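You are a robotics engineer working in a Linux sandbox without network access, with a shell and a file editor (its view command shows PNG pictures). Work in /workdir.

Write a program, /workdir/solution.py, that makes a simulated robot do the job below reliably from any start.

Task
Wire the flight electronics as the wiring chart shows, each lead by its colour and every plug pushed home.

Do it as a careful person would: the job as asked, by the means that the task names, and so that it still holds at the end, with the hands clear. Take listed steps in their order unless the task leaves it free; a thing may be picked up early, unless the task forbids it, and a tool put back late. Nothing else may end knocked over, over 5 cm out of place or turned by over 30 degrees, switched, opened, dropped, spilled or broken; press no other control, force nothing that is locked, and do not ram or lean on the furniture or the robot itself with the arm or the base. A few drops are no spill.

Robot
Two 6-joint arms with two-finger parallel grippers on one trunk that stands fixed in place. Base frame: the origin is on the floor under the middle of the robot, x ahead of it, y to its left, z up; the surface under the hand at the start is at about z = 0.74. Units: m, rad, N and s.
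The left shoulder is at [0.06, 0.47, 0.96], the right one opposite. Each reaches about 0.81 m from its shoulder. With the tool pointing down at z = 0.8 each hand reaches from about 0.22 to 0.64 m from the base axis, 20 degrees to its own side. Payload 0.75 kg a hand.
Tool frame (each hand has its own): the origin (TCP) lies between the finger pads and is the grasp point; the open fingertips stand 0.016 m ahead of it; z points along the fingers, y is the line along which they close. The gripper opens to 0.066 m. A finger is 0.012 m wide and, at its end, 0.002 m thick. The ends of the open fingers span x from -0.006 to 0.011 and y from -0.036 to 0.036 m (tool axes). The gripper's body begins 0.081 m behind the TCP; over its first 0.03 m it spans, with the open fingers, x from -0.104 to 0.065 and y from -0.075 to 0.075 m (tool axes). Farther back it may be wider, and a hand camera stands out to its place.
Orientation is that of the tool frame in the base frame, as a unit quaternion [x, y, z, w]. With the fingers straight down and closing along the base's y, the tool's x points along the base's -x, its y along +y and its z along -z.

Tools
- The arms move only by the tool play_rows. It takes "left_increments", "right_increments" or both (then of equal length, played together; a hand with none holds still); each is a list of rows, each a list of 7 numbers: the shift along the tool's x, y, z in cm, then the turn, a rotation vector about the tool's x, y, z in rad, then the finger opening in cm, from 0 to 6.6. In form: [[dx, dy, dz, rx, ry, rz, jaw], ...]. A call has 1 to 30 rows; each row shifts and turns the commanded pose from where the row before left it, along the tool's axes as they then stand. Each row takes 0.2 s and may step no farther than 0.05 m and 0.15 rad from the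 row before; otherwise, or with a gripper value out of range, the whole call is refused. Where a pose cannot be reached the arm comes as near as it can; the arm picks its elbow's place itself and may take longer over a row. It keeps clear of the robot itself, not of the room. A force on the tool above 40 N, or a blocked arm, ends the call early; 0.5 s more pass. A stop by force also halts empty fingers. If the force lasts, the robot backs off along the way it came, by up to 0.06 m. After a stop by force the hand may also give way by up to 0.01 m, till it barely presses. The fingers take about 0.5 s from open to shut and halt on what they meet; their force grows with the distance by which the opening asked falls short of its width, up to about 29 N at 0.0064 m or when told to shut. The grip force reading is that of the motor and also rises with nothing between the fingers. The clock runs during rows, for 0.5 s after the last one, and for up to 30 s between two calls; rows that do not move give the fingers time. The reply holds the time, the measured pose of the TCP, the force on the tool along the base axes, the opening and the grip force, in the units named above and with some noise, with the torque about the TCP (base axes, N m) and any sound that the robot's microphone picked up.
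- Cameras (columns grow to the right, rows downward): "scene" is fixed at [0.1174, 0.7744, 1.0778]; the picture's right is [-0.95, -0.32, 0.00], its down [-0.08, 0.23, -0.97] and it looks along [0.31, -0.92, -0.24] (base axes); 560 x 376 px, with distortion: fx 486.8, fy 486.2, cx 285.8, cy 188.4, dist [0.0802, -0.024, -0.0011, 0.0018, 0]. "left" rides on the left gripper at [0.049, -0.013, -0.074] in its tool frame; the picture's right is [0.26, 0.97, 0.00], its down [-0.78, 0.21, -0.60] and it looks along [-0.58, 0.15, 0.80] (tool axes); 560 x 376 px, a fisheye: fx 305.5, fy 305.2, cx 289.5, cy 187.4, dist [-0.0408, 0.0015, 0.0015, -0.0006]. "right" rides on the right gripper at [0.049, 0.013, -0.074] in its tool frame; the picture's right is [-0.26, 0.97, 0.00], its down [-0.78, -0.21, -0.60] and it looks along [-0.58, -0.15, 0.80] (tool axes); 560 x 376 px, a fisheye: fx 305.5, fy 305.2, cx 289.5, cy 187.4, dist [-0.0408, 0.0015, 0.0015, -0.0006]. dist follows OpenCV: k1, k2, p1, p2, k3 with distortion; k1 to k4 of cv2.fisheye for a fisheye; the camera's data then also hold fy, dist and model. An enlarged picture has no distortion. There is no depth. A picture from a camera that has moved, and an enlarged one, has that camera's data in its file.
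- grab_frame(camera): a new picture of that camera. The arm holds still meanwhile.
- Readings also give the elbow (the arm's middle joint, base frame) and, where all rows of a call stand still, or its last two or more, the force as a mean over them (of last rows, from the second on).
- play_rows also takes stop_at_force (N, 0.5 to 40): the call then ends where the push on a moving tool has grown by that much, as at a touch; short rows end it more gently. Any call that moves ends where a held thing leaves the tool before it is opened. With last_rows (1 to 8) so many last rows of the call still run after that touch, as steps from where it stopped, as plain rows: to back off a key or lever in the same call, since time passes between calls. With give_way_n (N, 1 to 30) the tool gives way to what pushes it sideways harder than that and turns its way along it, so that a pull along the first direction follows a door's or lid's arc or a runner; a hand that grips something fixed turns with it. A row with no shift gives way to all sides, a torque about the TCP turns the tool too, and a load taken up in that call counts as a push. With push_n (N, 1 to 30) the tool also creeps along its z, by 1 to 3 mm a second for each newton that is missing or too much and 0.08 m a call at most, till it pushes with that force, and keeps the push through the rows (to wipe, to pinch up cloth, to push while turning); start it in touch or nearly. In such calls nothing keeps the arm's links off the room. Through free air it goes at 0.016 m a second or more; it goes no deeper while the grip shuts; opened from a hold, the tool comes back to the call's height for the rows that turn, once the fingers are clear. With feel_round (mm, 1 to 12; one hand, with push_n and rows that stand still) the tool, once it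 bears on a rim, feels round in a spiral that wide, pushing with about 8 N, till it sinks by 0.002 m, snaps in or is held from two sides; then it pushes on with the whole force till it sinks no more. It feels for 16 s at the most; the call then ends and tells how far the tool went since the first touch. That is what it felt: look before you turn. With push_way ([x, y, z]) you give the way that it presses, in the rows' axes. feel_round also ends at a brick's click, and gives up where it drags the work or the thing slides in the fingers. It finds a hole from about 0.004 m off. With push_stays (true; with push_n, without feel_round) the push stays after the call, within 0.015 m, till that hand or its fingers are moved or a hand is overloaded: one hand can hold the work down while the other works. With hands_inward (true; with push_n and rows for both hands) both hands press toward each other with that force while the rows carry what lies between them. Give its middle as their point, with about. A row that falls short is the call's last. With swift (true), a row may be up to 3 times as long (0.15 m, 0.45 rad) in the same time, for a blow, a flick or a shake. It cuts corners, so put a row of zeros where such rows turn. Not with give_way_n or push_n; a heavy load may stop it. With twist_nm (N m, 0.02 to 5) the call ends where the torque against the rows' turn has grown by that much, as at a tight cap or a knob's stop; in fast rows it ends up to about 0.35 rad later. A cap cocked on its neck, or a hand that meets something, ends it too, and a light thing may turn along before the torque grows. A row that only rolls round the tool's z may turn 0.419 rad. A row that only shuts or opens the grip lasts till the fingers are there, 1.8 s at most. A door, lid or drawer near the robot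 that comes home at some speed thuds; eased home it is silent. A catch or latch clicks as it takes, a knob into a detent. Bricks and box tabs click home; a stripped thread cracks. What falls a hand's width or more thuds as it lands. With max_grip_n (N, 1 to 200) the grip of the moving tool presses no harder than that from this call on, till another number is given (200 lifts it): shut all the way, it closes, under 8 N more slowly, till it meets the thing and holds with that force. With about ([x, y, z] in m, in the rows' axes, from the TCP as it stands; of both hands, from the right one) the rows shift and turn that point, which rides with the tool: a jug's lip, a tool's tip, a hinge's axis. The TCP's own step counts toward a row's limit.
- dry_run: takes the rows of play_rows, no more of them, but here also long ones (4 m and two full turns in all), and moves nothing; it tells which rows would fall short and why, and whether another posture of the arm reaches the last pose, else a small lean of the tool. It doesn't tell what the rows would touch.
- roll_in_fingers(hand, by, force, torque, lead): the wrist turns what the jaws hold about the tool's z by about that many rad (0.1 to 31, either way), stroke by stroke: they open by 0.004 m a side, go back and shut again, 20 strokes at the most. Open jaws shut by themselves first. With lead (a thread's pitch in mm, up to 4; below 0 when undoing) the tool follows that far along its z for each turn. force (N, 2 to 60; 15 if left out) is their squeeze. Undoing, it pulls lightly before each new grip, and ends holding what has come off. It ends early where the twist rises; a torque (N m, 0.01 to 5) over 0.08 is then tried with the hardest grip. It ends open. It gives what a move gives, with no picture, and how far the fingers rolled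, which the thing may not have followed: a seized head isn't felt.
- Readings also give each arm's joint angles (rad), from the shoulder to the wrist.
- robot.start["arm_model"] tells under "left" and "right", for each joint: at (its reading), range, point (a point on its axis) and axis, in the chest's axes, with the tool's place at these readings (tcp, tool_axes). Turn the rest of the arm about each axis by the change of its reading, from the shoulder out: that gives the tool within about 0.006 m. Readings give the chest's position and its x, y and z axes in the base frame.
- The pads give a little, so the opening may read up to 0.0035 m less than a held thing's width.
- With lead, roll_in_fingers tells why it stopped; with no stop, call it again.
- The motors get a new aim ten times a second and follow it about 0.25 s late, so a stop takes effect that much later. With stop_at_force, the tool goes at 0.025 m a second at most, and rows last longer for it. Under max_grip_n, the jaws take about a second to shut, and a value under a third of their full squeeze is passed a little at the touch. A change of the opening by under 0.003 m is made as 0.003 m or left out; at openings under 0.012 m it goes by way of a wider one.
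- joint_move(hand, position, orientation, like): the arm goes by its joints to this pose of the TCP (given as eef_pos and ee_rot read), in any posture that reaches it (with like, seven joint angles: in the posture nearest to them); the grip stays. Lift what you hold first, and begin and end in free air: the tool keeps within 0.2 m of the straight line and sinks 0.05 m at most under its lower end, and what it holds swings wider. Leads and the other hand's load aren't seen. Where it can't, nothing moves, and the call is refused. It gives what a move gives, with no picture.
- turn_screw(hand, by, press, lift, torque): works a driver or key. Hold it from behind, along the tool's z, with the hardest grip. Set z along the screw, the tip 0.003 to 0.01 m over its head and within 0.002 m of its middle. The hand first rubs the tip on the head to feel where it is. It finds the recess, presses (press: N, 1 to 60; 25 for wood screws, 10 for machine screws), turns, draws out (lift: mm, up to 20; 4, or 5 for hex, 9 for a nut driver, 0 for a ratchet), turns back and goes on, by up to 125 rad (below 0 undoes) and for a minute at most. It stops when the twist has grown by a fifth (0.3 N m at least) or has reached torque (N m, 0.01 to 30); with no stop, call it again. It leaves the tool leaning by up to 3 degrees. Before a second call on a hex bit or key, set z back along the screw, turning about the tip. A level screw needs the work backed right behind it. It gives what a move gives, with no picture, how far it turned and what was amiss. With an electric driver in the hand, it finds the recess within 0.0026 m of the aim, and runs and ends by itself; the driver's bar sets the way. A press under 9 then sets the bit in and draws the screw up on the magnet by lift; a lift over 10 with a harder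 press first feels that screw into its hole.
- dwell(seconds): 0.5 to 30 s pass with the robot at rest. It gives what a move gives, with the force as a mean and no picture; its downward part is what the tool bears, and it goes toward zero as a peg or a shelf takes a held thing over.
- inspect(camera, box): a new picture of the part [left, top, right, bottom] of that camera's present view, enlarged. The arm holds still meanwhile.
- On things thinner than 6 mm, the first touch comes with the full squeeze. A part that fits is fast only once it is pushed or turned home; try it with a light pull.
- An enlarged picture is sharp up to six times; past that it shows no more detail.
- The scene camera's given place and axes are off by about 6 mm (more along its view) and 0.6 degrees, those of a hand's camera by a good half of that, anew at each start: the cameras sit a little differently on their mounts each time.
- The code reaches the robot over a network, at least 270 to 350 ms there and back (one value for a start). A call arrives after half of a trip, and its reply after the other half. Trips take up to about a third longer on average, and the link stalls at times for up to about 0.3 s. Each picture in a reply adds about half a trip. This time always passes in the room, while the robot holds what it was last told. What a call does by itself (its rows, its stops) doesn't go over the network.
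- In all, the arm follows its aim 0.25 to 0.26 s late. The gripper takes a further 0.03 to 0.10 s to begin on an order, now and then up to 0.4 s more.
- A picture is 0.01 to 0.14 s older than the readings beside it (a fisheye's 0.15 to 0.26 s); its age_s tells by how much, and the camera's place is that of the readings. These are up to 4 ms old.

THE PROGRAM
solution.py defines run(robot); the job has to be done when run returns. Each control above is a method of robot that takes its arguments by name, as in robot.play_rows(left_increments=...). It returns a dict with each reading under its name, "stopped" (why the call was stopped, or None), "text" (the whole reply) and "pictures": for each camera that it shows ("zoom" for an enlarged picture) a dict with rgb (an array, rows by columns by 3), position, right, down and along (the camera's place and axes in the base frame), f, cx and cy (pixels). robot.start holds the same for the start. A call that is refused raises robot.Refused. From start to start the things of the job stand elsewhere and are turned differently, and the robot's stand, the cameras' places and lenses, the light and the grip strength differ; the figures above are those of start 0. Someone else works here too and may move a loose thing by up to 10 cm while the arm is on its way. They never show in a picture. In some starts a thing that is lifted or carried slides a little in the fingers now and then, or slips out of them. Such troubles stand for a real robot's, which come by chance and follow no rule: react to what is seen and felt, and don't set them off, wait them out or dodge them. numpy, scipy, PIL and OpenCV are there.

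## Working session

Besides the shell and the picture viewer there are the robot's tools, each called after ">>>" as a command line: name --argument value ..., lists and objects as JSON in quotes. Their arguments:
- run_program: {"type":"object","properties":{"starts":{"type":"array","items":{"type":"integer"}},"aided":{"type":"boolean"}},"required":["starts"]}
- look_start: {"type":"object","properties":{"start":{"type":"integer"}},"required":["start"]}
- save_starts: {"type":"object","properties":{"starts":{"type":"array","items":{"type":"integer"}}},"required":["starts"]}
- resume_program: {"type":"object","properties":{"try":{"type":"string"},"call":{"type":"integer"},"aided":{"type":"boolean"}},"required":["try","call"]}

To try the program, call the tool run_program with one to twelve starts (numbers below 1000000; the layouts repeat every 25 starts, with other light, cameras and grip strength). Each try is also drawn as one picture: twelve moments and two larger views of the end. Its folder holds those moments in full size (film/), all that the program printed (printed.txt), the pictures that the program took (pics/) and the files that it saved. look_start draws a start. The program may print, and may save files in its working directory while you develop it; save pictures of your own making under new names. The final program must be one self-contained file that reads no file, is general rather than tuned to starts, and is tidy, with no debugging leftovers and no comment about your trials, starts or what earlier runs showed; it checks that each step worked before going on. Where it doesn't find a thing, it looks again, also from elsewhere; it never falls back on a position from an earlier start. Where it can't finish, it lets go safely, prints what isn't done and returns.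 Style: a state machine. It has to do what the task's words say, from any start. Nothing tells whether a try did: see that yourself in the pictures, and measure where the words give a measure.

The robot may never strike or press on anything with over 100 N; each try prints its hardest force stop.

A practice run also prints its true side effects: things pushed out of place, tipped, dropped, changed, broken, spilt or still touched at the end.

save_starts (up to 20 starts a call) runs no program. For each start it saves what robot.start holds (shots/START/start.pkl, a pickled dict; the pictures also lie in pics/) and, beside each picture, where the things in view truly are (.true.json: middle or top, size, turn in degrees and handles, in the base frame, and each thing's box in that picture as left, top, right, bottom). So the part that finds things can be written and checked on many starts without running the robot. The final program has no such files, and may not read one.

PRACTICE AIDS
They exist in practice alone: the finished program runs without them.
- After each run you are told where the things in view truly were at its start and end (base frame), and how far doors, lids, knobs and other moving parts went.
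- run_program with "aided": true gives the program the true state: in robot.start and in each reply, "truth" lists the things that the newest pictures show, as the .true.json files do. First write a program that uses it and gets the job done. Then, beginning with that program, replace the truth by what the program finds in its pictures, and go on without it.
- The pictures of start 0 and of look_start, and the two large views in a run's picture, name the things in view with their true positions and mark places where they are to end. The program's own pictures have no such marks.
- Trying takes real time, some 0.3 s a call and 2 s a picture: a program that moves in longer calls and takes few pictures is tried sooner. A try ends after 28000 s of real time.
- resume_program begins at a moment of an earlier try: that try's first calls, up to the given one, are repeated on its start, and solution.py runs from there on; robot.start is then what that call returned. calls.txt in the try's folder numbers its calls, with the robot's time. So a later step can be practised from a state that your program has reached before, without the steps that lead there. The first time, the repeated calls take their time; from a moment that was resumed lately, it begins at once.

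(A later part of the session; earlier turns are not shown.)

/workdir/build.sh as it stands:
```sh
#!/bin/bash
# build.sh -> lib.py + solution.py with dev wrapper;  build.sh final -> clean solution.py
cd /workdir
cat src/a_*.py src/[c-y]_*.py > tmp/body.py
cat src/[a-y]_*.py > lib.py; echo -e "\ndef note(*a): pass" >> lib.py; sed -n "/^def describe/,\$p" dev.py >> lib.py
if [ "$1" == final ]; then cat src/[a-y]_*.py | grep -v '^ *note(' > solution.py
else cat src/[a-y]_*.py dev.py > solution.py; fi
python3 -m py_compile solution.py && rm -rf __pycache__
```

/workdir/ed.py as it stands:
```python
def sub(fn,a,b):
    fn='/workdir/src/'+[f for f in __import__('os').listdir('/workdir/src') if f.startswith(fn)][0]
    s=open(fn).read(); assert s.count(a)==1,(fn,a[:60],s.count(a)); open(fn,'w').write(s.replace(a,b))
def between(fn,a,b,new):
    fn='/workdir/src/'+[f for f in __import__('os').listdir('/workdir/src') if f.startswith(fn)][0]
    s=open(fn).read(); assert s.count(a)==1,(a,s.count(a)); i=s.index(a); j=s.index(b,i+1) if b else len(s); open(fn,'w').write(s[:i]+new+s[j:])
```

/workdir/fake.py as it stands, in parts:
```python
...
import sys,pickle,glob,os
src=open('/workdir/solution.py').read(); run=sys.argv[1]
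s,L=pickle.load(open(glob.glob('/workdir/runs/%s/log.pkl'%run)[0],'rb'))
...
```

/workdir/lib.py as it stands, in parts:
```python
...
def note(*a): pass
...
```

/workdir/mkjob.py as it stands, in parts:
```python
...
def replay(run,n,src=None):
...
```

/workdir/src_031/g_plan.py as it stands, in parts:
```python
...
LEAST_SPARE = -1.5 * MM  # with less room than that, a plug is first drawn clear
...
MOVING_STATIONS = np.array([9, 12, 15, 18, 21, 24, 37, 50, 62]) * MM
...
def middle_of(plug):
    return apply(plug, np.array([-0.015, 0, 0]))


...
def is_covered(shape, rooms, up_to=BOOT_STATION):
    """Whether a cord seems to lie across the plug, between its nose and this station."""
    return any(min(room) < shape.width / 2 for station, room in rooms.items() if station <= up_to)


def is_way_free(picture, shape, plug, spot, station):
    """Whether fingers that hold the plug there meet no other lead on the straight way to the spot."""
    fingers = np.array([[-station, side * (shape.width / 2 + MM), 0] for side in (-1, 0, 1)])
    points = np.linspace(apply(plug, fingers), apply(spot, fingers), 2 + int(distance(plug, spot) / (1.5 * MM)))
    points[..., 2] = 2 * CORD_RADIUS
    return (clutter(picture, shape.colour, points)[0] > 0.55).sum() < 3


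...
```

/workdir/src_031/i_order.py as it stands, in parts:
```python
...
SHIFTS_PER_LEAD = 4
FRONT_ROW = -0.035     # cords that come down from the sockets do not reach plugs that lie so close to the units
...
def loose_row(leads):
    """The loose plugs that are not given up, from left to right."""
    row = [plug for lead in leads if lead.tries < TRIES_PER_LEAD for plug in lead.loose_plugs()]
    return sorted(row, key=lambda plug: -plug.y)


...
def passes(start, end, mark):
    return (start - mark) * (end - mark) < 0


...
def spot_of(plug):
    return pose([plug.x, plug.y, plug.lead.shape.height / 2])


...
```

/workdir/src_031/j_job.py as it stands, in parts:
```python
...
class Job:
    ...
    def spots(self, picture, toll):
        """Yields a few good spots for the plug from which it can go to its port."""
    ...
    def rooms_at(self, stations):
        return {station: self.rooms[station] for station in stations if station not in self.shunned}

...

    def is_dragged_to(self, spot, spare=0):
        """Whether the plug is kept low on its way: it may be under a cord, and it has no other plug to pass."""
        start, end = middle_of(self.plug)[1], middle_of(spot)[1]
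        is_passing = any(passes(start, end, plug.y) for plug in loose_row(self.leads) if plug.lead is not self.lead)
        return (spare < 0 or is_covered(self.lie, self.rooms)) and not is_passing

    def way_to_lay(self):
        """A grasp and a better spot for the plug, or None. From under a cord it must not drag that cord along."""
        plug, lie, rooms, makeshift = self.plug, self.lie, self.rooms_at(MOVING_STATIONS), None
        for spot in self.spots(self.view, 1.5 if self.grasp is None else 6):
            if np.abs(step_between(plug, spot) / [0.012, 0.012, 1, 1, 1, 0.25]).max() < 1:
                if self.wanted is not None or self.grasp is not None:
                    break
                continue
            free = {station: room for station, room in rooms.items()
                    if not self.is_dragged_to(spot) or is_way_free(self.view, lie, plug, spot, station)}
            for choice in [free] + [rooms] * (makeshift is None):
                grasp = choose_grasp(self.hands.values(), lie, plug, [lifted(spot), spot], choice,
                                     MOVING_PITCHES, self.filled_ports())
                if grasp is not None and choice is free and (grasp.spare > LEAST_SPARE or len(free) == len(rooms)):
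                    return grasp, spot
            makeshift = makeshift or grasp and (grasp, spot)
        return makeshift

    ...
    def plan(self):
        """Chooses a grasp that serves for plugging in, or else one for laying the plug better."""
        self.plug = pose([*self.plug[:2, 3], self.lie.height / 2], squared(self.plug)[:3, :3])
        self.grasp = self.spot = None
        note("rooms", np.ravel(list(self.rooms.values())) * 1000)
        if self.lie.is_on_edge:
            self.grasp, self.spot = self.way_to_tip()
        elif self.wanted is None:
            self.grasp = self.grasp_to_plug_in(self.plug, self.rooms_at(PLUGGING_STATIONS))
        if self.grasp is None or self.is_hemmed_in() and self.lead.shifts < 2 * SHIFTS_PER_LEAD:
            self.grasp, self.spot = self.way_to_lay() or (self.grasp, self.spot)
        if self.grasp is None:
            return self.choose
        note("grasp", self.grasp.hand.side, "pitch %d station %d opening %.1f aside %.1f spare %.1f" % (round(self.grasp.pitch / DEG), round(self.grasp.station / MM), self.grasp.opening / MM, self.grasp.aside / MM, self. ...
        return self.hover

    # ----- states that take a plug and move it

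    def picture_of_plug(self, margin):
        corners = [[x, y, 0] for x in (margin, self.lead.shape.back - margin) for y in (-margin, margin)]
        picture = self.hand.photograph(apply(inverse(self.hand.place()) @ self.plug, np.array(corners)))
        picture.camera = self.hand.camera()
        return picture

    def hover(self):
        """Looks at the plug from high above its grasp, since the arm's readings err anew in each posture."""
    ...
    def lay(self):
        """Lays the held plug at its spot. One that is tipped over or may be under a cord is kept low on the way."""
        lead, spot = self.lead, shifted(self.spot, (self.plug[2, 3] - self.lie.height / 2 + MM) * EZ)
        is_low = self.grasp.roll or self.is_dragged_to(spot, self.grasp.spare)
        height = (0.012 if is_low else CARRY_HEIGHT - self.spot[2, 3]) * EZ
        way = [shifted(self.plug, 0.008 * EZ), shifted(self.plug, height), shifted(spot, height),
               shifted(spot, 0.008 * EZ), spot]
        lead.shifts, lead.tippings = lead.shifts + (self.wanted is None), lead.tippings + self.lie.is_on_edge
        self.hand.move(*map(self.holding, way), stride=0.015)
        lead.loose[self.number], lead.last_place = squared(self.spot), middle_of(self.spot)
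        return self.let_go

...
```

```bash
cd /workdir; python3 sm.py '027_start30' | cut -c1-160 | head -24; python3 sm.py '029_start5[05]' | cut -c1-160 | head -3; cat showlog.py | head -20; python3 showlog.py 031_start80 3 420 179 181 183 193 341 378; grep -n "def is_covered" -B32 -A22 src/*.py | cut -c1-170 | sed 's/^src\/[a-z_]*.py-//'
```

```text
##### runs/027_start30
 sea3
23 blue FC GPS (aside): |G26 l15/18 s16.9R w15.9
35 blue PU DATA (aside): |G37 l15/18 s16.9R w16.3
46 green RF DATA: |G48 l15/18 s11.4 w9.6 p P17:8.0 <snap> P19:11.7 gap(-0.9,9.7)
74 green FC RANGE: |G76 l20/18 s19.9 w9.6 p P19:11.3 <snap> P21:13.4 gap(-0.1,9.8)
103 blue FC GPS: |G105 l25/18 s16.9 w15.9 p P17:4.4 <snap> P19:8.3 gap(-0.5,10.0)
131 blue PU DATA: |G133 l15/18 s16.9 <F40> MISHAP(are from after the stop); the commanded pose is now the measured one /) recover
142 blue PU DATA: |G144 l15/18 s16.9 w15.9 p P13:3.1 <snap> P15:7.2 gap(-0.1,9.6)
168 yellow VR LINK (aside): |G171 r15/18 s16.9R w15.9 sea1
182 red FC POWER: |G184 r20/18 s13.4 w10.4 p P17:4.1 <snap> P19:8.3 gap(-0.2,9.7)
210 red PM 5 V: |G212 r15/18 s19.4 w10.7 p P17:4.2 <snap> P19:8.1 gap(-0.7,9.3)
238 white SC VIDEO (aside): |G240 r15/18 s15.8R w17.8
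249 white VR VIDEO (aside): |G251 r15/18 s15.8R w17.8
260 orange PM 12 V: |G262 r15/18 s19.4 w10.7 p P17:4.6 <snap> P19:8.1 gap(-0.7,9.6)
288 orange VR POWER: |G290 r15/18 s19.4 w10.4 p P19:6.7 <snap> P21:8.4 gap(-0.2,9.7)
317 white SC VIDEO: |G319 r15/18 s11.3 w17.8 p P23:6.9 <snap> P25:8.7 gap(-0.5,9.8)
348 white VR VIDEO: |G350 r15/18 s15.8 w17.8 p P21:4.2 <snap> P23:8.0 gap(-0.4,9.5)
378 yellow FC LINK: |G380 r15/18 s16.9 w15.9 p P23:10.2 <F40,snap> gap(-0.3,9.8)
409 yellow VR LINK: |G411 r15/37 s20.0R w15.9
419 yellow VR LINK: |G421 r15/37 s19.5R w5.6
430 yellow VR LINK: |G432 r15/18 s16.9 w15.9 p P21:8.0 <snap> P23:10.7 gap(-0.3,9.7) rev12 finish
##### runs/029_start50
 sea2
22 yellow VR LINK (aside): |G24 r15/18 s16.9R w15.9
import sys,pickle,cv2,numpy as np,glob
# showlog.py run cols size call...
run=sorted(glob.glob('runs/%s*'%sys.argv[1]),key=len)[0]; cols,size=int(sys.argv[2]),int(sys.argv[3])
s,L=pickle.load(open(run+'/log.pkl','rb')); T=[]
for c in map(int,sys.argv[4:]):
    o=L[c-1][2]
    if not o.get('pictures'): print('no picture at',c); continue
    p=list(o['pictures'].values())[-1]; im=np.ascontiguousarray(p['rgb'][::-1,::-1,::-1]); f=size/im.shape[1]
    im=cv2.resize(im,None,fx=f,fy=f,interpolation=cv2.INTER_AREA if f<1 else cv2.INTER_CUBIC); cv2.putText(im,str(c),(3,16),0,0.6,(0,255,255),2); T.append(im)
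rows=[]
for i in range(0,len(T),cols):
    r=T[i:i+cols]; c=np.zeros((max(t.shape[0] for t in r),size*cols,3),np.uint8)
    for j,t in enumerate(r): c[:t.shape[0],j*size:j*size+t.shape[1]]=t[:,:size]
    rows.append(c)
cv2.imwrite('tmp/a.png',np.vstack(rows))
71-    return others * seen, likeness(rgb, colour, picture.mat) * seen
72-
73-
74-def free_room(picture, shape, plug):
75-    """For each station along a lying plug, how far it is free to the right and left of its axis, and above.
76-
77-    The room above counts as less than the plug's half width where a cord lies on it.
78-    """
79-    def solid(mask):
80-        return cv2.morphologyEx(mask.astype(np.uint8), cv2.MORPH_OPEN, np.ones((4, 4), np.uint8))
81-
82-    cell = 0.5 * MM
83-    along, aside = np.meshgrid(np.arange(-0.08, 0.01, cell), np.arange(-0.03, 0.0301, cell), indexing="ij")
84-    top, half = (0.35 * np.where(along > -shape.length, size, 6 * MM) for size in (shape.height, shape.width))
85-    others, own = clutter(picture, shape.colour, apply(plug, np.stack([along, aside, top], axis=-1)))
86-    is_plug = (along < -2 * MM) & (along > shape.back) & (np.abs(aside) < half)
87-    count, patches = cv2.connectedComponents(solid(others - own > 0.6))
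88-    across = [k for k in range(1, count) if min((patches[part] == k).sum() for part in (is_plug, ~is_plug)) > 40]
89-    crossed = along[np.isin(patches, across) & is_plug]
90-    hide_plug(picture, shape, inverse(picture.camera) @ plug, 0.7 * MM)
91-    points = apply(plug, np.stack([along, aside, 0 * along + CORD_RADIUS - shape.height / 2], axis=-1))
92-    others, own = clutter(picture, shape.colour, points)
93-    taken = solid(np.maximum(others, own * ((along > shape.back) | (np.abs(aside) > 0.012))) > 0.55) > 0
94-    rooms = {}
95-    for station in MOVING_STATIONS:
96-        blocked = aside[taken & (np.abs(along + station) < 0.009)]
97-        above = shape.width_at(station) / 2 - cell if np.any(np.abs(crossed + station) < 0.009) else 0.03
98-        rooms[station] = np.array([-blocked[blocked <= 0].max(initial=-0.03),
99-                                   blocked[blocked >= 0].min(initial=0.03), above])
100-    return rooms
101-
102-
src/g_plan.py:103:def is_covered(shape, rooms, up_to=BOOT_STATION):
104-    """Whether a cord seems to lie across the plug, between its nose and this station."""
105-    return any(min(room) < shape.width / 2 for station, room in rooms.items() if station <= up_to)
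106-
107-
108-def is_way_free(picture, shape, plug, spot, station):
109-    """Whether fingers that hold the plug there meet no other lead on the straight way to the spot."""
110-    fingers = np.array([[-station, side * (shape.width / 2 + MM), 0] for side in (-1, 0, 1)])
111-    points = np.linspace(apply(plug, fingers), apply(spot, fingers), 2 + int(distance(plug, spot) / (1.5 * MM)))
112-    points[..., 2] = 2 * CORD_RADIUS
113-    return (clutter(picture, shape.colour, points)[0] > 0.55).sum() < 3
114-
115-
116-def squared(plug):
117-    """The plug's pose without any roll."""
118-    level = unit(np.cross(EZ, plug[:3, 0]))
119-    return pose(plug[:3, 3], np.c_[plug[:3, 0], level, np.cross(plug[:3, 0], level)])
120-
121-
122-class Grasp:
123-    """A way to take a plug: with which hand and lean, how far behind its shoulder, and how far apart the fingers."""
124-
125-    def __init__(self, hand, shape, pitch, roll, station, room, is_on_mat=True):
```

View /workdir/tmp/a.png

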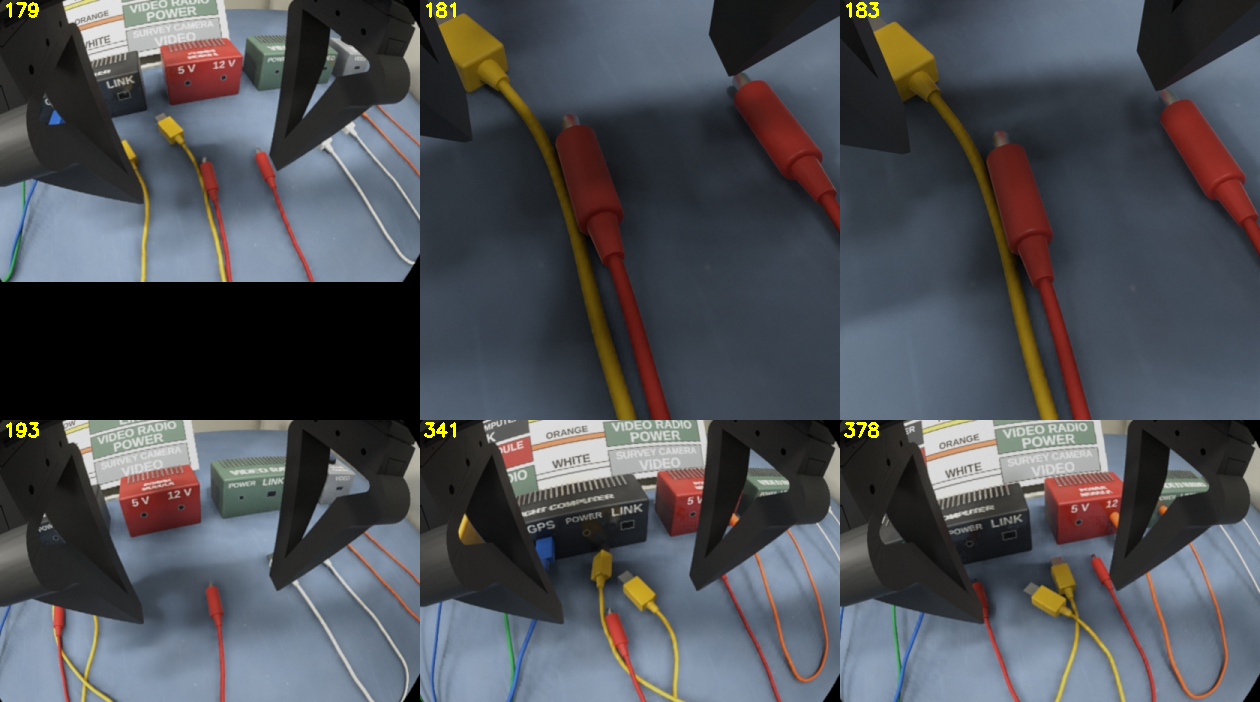

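```bash
cd /workdir; grep -n "LEAST_SPARE =" -B12 -A3 src/g_plan.py | cut -c1-150; sed -n 122,194p src/g_plan.py; for r in 027 029 030 031; do python3 sm.py "${r}_*" | awk '/#####/{d=$2} /s-[0-9]|s0\.[0-9]|s1\.[0-4]/{print d, $0}' | cut -c6-190; done
```

```text
1-# ---------------------------------------------------------------------------------------------
2-# Grasps: where and how to take a plug.
3-# ---------------------------------------------------------------------------------------------
4-
5-CARRY_HEIGHT = 0.062   # of a carried plug
6-TRAVEL_HEIGHT = 0.10   # of the empty tool
7-STAGING_GAP = 0.045    # from here the mat is behind a held plug in the picture
8-MAT_CLEARANCE = 2.8 * MM  # of the open fingertips, which come forward as they shut
9-FINGER_ROOM = 4.5 * MM  # a finger's end needs this much free mat beside a plug
10:LEAST_SPARE = -1.5 * MM  # with less room than that, a plug is first drawn clear
11-BEST_STATION = 18 * MM
12-PLUGGING_STATIONS = np.array([15, 18, 21]) * MM
13-BOOT_STATION = 37 * MM
class Grasp:
    """A way to take a plug: with which hand and lean, how far behind its shoulder, and how far apart the fingers."""

    def __init__(self, hand, shape, pitch, roll, station, room, is_on_mat=True):
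        self.hand, self.shape, self.pitch, self.roll, self.station = hand, shape, pitch, roll, station
        self.width = shape.width_at(station)
        self.spare = np.min(room) - self.width / 2 - FINGER_ROOM
        right, left = np.clip((np.array(room[:2]) - self.width / 2 - 2.5 * MM) / 2, 2 * MM, (4.5 if roll else 7) * MM)
        self.opening, self.aside = self.width + right + left, (left - right) / 2
        clearance = MAT_CLEARANCE if station < shape.length else MAT_CLEARANCE / 2
        clearance += (self.opening / 2 + MM) * np.sin(abs(roll))
        self.reach = (shape.height / 2 - clearance) / np.cos(roll) if is_on_mat else 8 * MM

    def place(self, plug, is_shut=False):
        """The tool's place at the plug, its fingertips by `reach` beyond the plug's axis.

        The tool leans along with a plug whose nose clearly points up or down.
        """
        dip = np.clip(-np.arcsin(plug[2, 0]), -25 * DEG, 25 * DEG)
        axes = tool_axes(heading(plug[:3, 0]), self.pitch - dip + np.clip(dip, -5 * DEG, 5 * DEG))
        axes = turn(self.roll * plug[:3, 0]) @ axes
        beyond = (self.reach - (FINGERTIP[0] - PAD_MIDDLE) * np.sin(abs(self.pitch))) / np.cos(self.pitch)
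        pad = np.array([PAD_MIDDLE, 0, FINGERTIP[2] - beyond])
        return pose(apply(plug, -self.station * EX) + (not is_shut) * self.aside * axes[:, 1] - axes @ pad, axes)

    def held(self, plug):
        """The plug's pose in the tool frame once the fingers have centred and squared it."""
        return inverse(self.place(plug, is_shut=True)) @ squared(plug)


def way_through(*places):
    return [places[0]] + [place for first, last in zip(places, places[1:]) for place in line(first, last, 0.07, 0.3)]


def lifted(plug):
    """Where a plug goes from the mat: up and a little back, clear of the plugs that are in."""
    place = plug[:3, 3] - 0.015 * plug[:3, 0]
    return pose([min(place[0], -0.05), place[1], CARRY_HEIGHT], plug[:3, :3])


def choose_grasp(hands, shape, plug, goals, rooms, pitches, ports, roll=0.0, is_on_mat=True):
    """The easiest grasp with which a hand can take the plug and carry it through the goal poses, or None."""
    best, least = None, np.inf
    for hand, pitch in itertools.product(hands, pitches):
        grasps = [Grasp(hand, shape, pitch, roll, station, room, is_on_mat) for station, room in rooms.items()]
        grasps = [grasp for grasp in grasps if not strikes(grasp.place(plug), grasp.opening, ports)]
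        if not grasps:
            continue
        grasp = max(grasps, key=lambda way: min(way.spare, 0.004) - 0.2 * abs(way.station - BEST_STATION))
        tool = inverse(grasp.held(plug))
        lever = abs(apply(hand.bench, goals[-1][:3, 3])[1] - hand.pivots[0, 1])
        cost = abs(pitch - 17 * DEG) / (10 * DEG) + 5 * lever - min(grasp.spare, 0) / MM
        if cost < least and not strikes(goals[-1] @ tool, grasp.width, ports if roll else []):
            over = pose(lifted(plug)[:3, 3])
            ease = hand.ease(way_through(*(goal @ tool for goal in [over, plug, lifted(plug)] + goals)))
            if ease > 0 and cost + 2 * (1 - ease) < least:
                best, least = grasp, cost + 2 * (1 - ease)
    return best


def viewing_place(hand, point, ports):
    """A place from which the hand's camera sees a point of the mat between the open fingers, or None."""
    facing = heading(apply(hand.bench, point) - hand.pivots[0])
    for yaw, pitch in [(yaw, pitch) for yaw in (0, facing / 2) for pitch in np.array([3, 12, 22, 32]) * DEG]:
        axes = tool_axes(yaw, pitch)
        eye = hand.true_mount[:3, 3]
        ray = axes @ unit(FINGERTIP * [0.5, 0, 1] - eye)
        place = pose(point + ray * 0.185 / ray[2] - axes @ eye, axes)
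        if hand.ease([place]) > 0.3 and not strikes(place, OPEN, ports):
            return place
    return None


027_start32 423 red PM 5 V: |G425 r15/62 s5.5R |G427 r15/62 s-6.5Rc w2.0 <reach> MISHAP(/     raise Halted("out of reach") / <run_path>.Halted: out of reach /) recover
027_start32 440 red PM 5 V: |G442 r15/50 s5.5R |G444 r45/37 s-0.0R |G446 r15/62 s-6.5Rc w3.4 <reach> MISHAP(/     raise Halted("out of reach") / <run_path>.Halted: out of reach /) recov
027_start32 458 red PM 5 V: |G460 r15/50 s-0.0R |G462 r45/37 s-0.0R |G464 r15/50 s-5.0Rc w1.4
027_start35 30 orange PM 12 V: |G32 r15/15 s0.9c w10.7 p P25:11.0 <F40> gap(3.8,9.8)
027_start44 295 orange PM 12 V: |G297 r15/15 s-1.1c w10.7 p P17:5.0 <snap> P19:7.8 gap(-0.6,9.7)
029_start52 290 orange PM 12 V: |G292 r15/15 s1.4c w10.8 p P17:6.9 <snap> P19:9.1 gap(-1.0,9.4)
029_start58 326 white SC VIDEO: |G328 r15/15 s1.3c |G330 r15/50 s6.0Rc
029_start58 337 white SC VIDEO: |G339 r15/15 s0.8c |G341 r15/50 s6.0Rc w2.1
029_start58 380 white VR VIDEO: |G382 r15/62 s-6.5Rc w1.3 <pop> rev2 gap(PM1V -0.0,0.0) gap(-0.0,0.0) rev2 gap(FCP 1.1,9.8) gap(1.5,9.6) rev5
029_start58 466 white VR VIDEO: |G468 r15/62 s-2.0Rc w2.9 <pop> rev3 gap(PM1V -0.0,0.0) gap(-0.0,0.0) rev6 sea5
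029_start58 552 white VR VIDEO: |G554 r15/18 s-5.0Rc w18.1
029_start66 418 red FC POWER: |G420 r15/9 s1.9Rc |G422 r15/18 s-5.0Rc w10.8
030_start32 551 white SC VIDEO: |G553 r15/15 s-2.2Rc |G555 r15/50 s3.5Rc w1.4
030_start47 207 red FC POWER: |G209 r30/18 s19.4 |G211 r30/18 s-2.1 w10.6 p P15:4.5 <snap> P17:8.2 gap(-0.7,9.7)
031_start69 36 orange VR POWER (comb): |G39 r5/24 s1.4R w10.6
031_start80 176 red FC POWER: |G179 r20/18 s19.4c |G181 r15/15 s-3.1Rc w10.8
031_start80 474 red FC POWER: |G476 r25/15 s0.9 |G478 r15/21 s-5.0Rc w10.6
031_start86 64 red FC POWER: |G66 r30/18 s19.4 |G68 r30/18 s-3.1 w10.8 p P15:5.0 <snap> P17:8.5 gap(-0.1,9.8)
031_start88 466 yellow FC LINK: |G468 r25/18 s4.9c |G470 r20/15 s0.9c w15.8 p P19:8.0 <snap> P21:10.7 gap(0.6,9.2) rev12 finish
```

```bash
cd /workdir; cat > tmp/e.py <<'EOF'
from ed import *
sub('j','''    def is_dragged_to(self, spot, spare=0):
        """Whether the plug is kept low on its way: it may be under a cord, and it has no other plug to pass."""
        start, end = middle_of(self.plug)[1], middle_of(spot)[1]
        is_passing = any(passes(start, end, plug.y) for plug in loose_row(self.leads) if plug.lead is not self.lead)
        return (spare < 0 or is_covered(self.lie, self.rooms)) and not is_passing
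''','''    def is_passing(self, spot):
        """Whether the plug's way to this spot leads past a loose plug of another lead."""
        start, end = middle_of(self.plug)[1], middle_of(spot)[1]
        return any(passes(start, end, plug.y) for plug in loose_row(self.leads) if plug.lead is not self.lead)

    def cramping_plug(self):
        """Another lead's plug whose cord seems to lie against the chosen one, and the side it is on; or None."""
        right, left, above = self.rooms[self.grasp.station]
        side, (x, y) = 1 if left < right else -1, middle_of(self.plug)[:2]
        near = [plug for plug in loose_row(self.leads) if plug.lead is not self.lead
                and 0 < side * (plug.y - y) < 0.06 and plug.x > x + 0.02 and plug.lead.shifts < SHIFTS_PER_LEAD]
        return (min(near, key=lambda plug: abs(plug.y - y)), side) if near else None
''')
sub('j','''        plug, lie, rooms, makeshift = self.plug, self.lie, self.rooms_at(MOVING_STATIONS), None
        for spot in self.spots(self.view, 1.5 if self.grasp is None else 6):
''','''        plug, lie, rooms, makeshift = self.plug, self.lie, self.rooms_at(MOVING_STATIONS), None
        is_under = is_covered(lie, self.rooms)
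        for spot in self.spots(self.view, 1.5 if self.grasp is None else 6):
            if is_under and self.wanted is None and self.is_passing(spot):
                continue
''')
sub('j','''                    if not self.is_dragged_to(spot) or is_way_free(self.view, lie, plug, spot, station)}''',
'''                    if not is_under or self.is_passing(spot) or is_way_free(self.view, lie, plug, spot, station)}''')
sub('j','''        is_low = self.grasp.roll or self.is_dragged_to(spot, self.grasp.spare)
''','''        is_under = self.grasp.spare < 0 or is_covered(self.lie, self.rooms)
        is_low = self.grasp.roll or is_under and not self.is_passing(spot)
''')
sub('j','''        if self.grasp is None:
            return self.choose
        note("grasp",''','''        if self.grasp is None:
            return self.choose
        if self.grasp.spare < LEAST_SPARE and self.cramping_plug() is not None:
            return self.make_way
        note("grasp",''')
sub('j','''    # ----- states that take a plug and move it
''','''    def make_way(self):
        """Turns to the plug whose cord would be pinched with the chosen one, to lay it farther off."""
        plug, side = self.cramping_plug()
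        self.lead, self.number, self.port, self.grasp = plug.lead, plug.number, plug.port, None
        self.wanted = spot_of(plug._replace(x=FRONT_ROW, y=plug.y + side * 0.025))
        self.lead.shifts += 1
        note("=====", self.lead.colour, self.port.name, "(way)")
        return self.find

    # ----- states that take a plug and move it
''')
EOF
PYTHONPATH=. python3 tmp/e.py; ./build.sh; cat mkjob.py; cat t_smoke2.py | head -40
```

```text
# rebuild a Job by replaying a log through lib (no robot):  job=replay(run,n)
import pickle,glob,sys
import numpy as np
def replay(run,n,src=None):
    d=sorted(glob.glob('/workdir/runs/%s*'%run),key=len)[0]
    s,L=pickle.load(open(d+'/log.pkl','rb'))
    G={'__name__':'sol'}; exec(compile(open(src or d+'/solution.py').read(),'solution.py','exec'),G)
    class Stop(Exception): pass
    class R:
        Refused=KeyError; start=s; i=0
        def __getattr__(r,name):
            def f(**k):
                if r.i>=n: raise Stop()
                assert L[r.i][0]==name,(r.i,name); r.i+=1; return L[r.i-1][2]
            return f
    job=G['Job'](R())
    try: job.run()
    except Stop: pass
    return job,G,L
# run lib's Job on a log, faking further calls with the last reply / picture, to catch plain errors
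import pickle,numpy as np,sys
G={'__name__':'s'}; exec(compile(open('solution.py').read(),'solution.py','exec'),G)
s,L=pickle.load(open('runs/028_start7/log.pkl','rb'))
class R:
    Refused=KeyError; start=s; i=0; n=0
    def __getattr__(r,name):
        def f(**k):
            r.n+=1
            if r.n>45: raise RuntimeError('enough')
            if r.i<16: r.i+=1; return L[r.i-1][2]
            side=k.get('camera') or list(k)[0].split('_')[0]
            if name=='inspect': print(k['box'],end=' ')
            return [l[2] for l in L if l[0]==name and side in str(l[1].get('camera') or list(l[1])[0])][-1]
        return f
import os; os.chdir('tmp'); G['run'](R()); print(os.popen("grep -E 'STATE|twists|course|MISHAP|Error' trace.txt | tail -22").read())
```

```bash
cd /workdir/tmp; cat > t1.py <<'EOF'
import sys; sys.path.insert(0,'/workdir')
from mkjob import *
job,G,L=replay('031_start80',181,'/workdir/solution.py')
print(job.lead.colour,job.port.name,job.wanted)
EOF
time python3 t1.py; tail -12 trace.txt | cut -c1-200
```

```text
yellow VIDEO RADIO LINK [[ 1.   0.   0.  -0. ]
 [ 0.   1.   0.  -0.1]
 [ 0.   0.   1.   0. ]
 [ 0.   0.   0.   1. ]]
    self.play(aims[1:] + aims[-1:] * SETTLING_ROWS)
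    ~~~~~~~~~^^^^^^^^^^^^^^^^^^^^^^^^^^^^^^^^^^^^^^
  File "solution.py", line 795, in play
    reply = self.robot.play_rows(**{self.side + "_increments": rows})
  File "solution.py", line 2365, in f
    else: o=getattr(s.r,name)(**k)
            ~~~~~~~~~~~~~~~~~^^^^^
  File "/workdir/t_smoke2.py", line 10, in f
    if r.n>45: raise RuntimeError('enough')
               ^^^^^^^^^^^^^^^^^^^^^^^^^^^^
RuntimeError: enough

real	0m24.185s
user	0m24.009s
sys	0m0.444s
```

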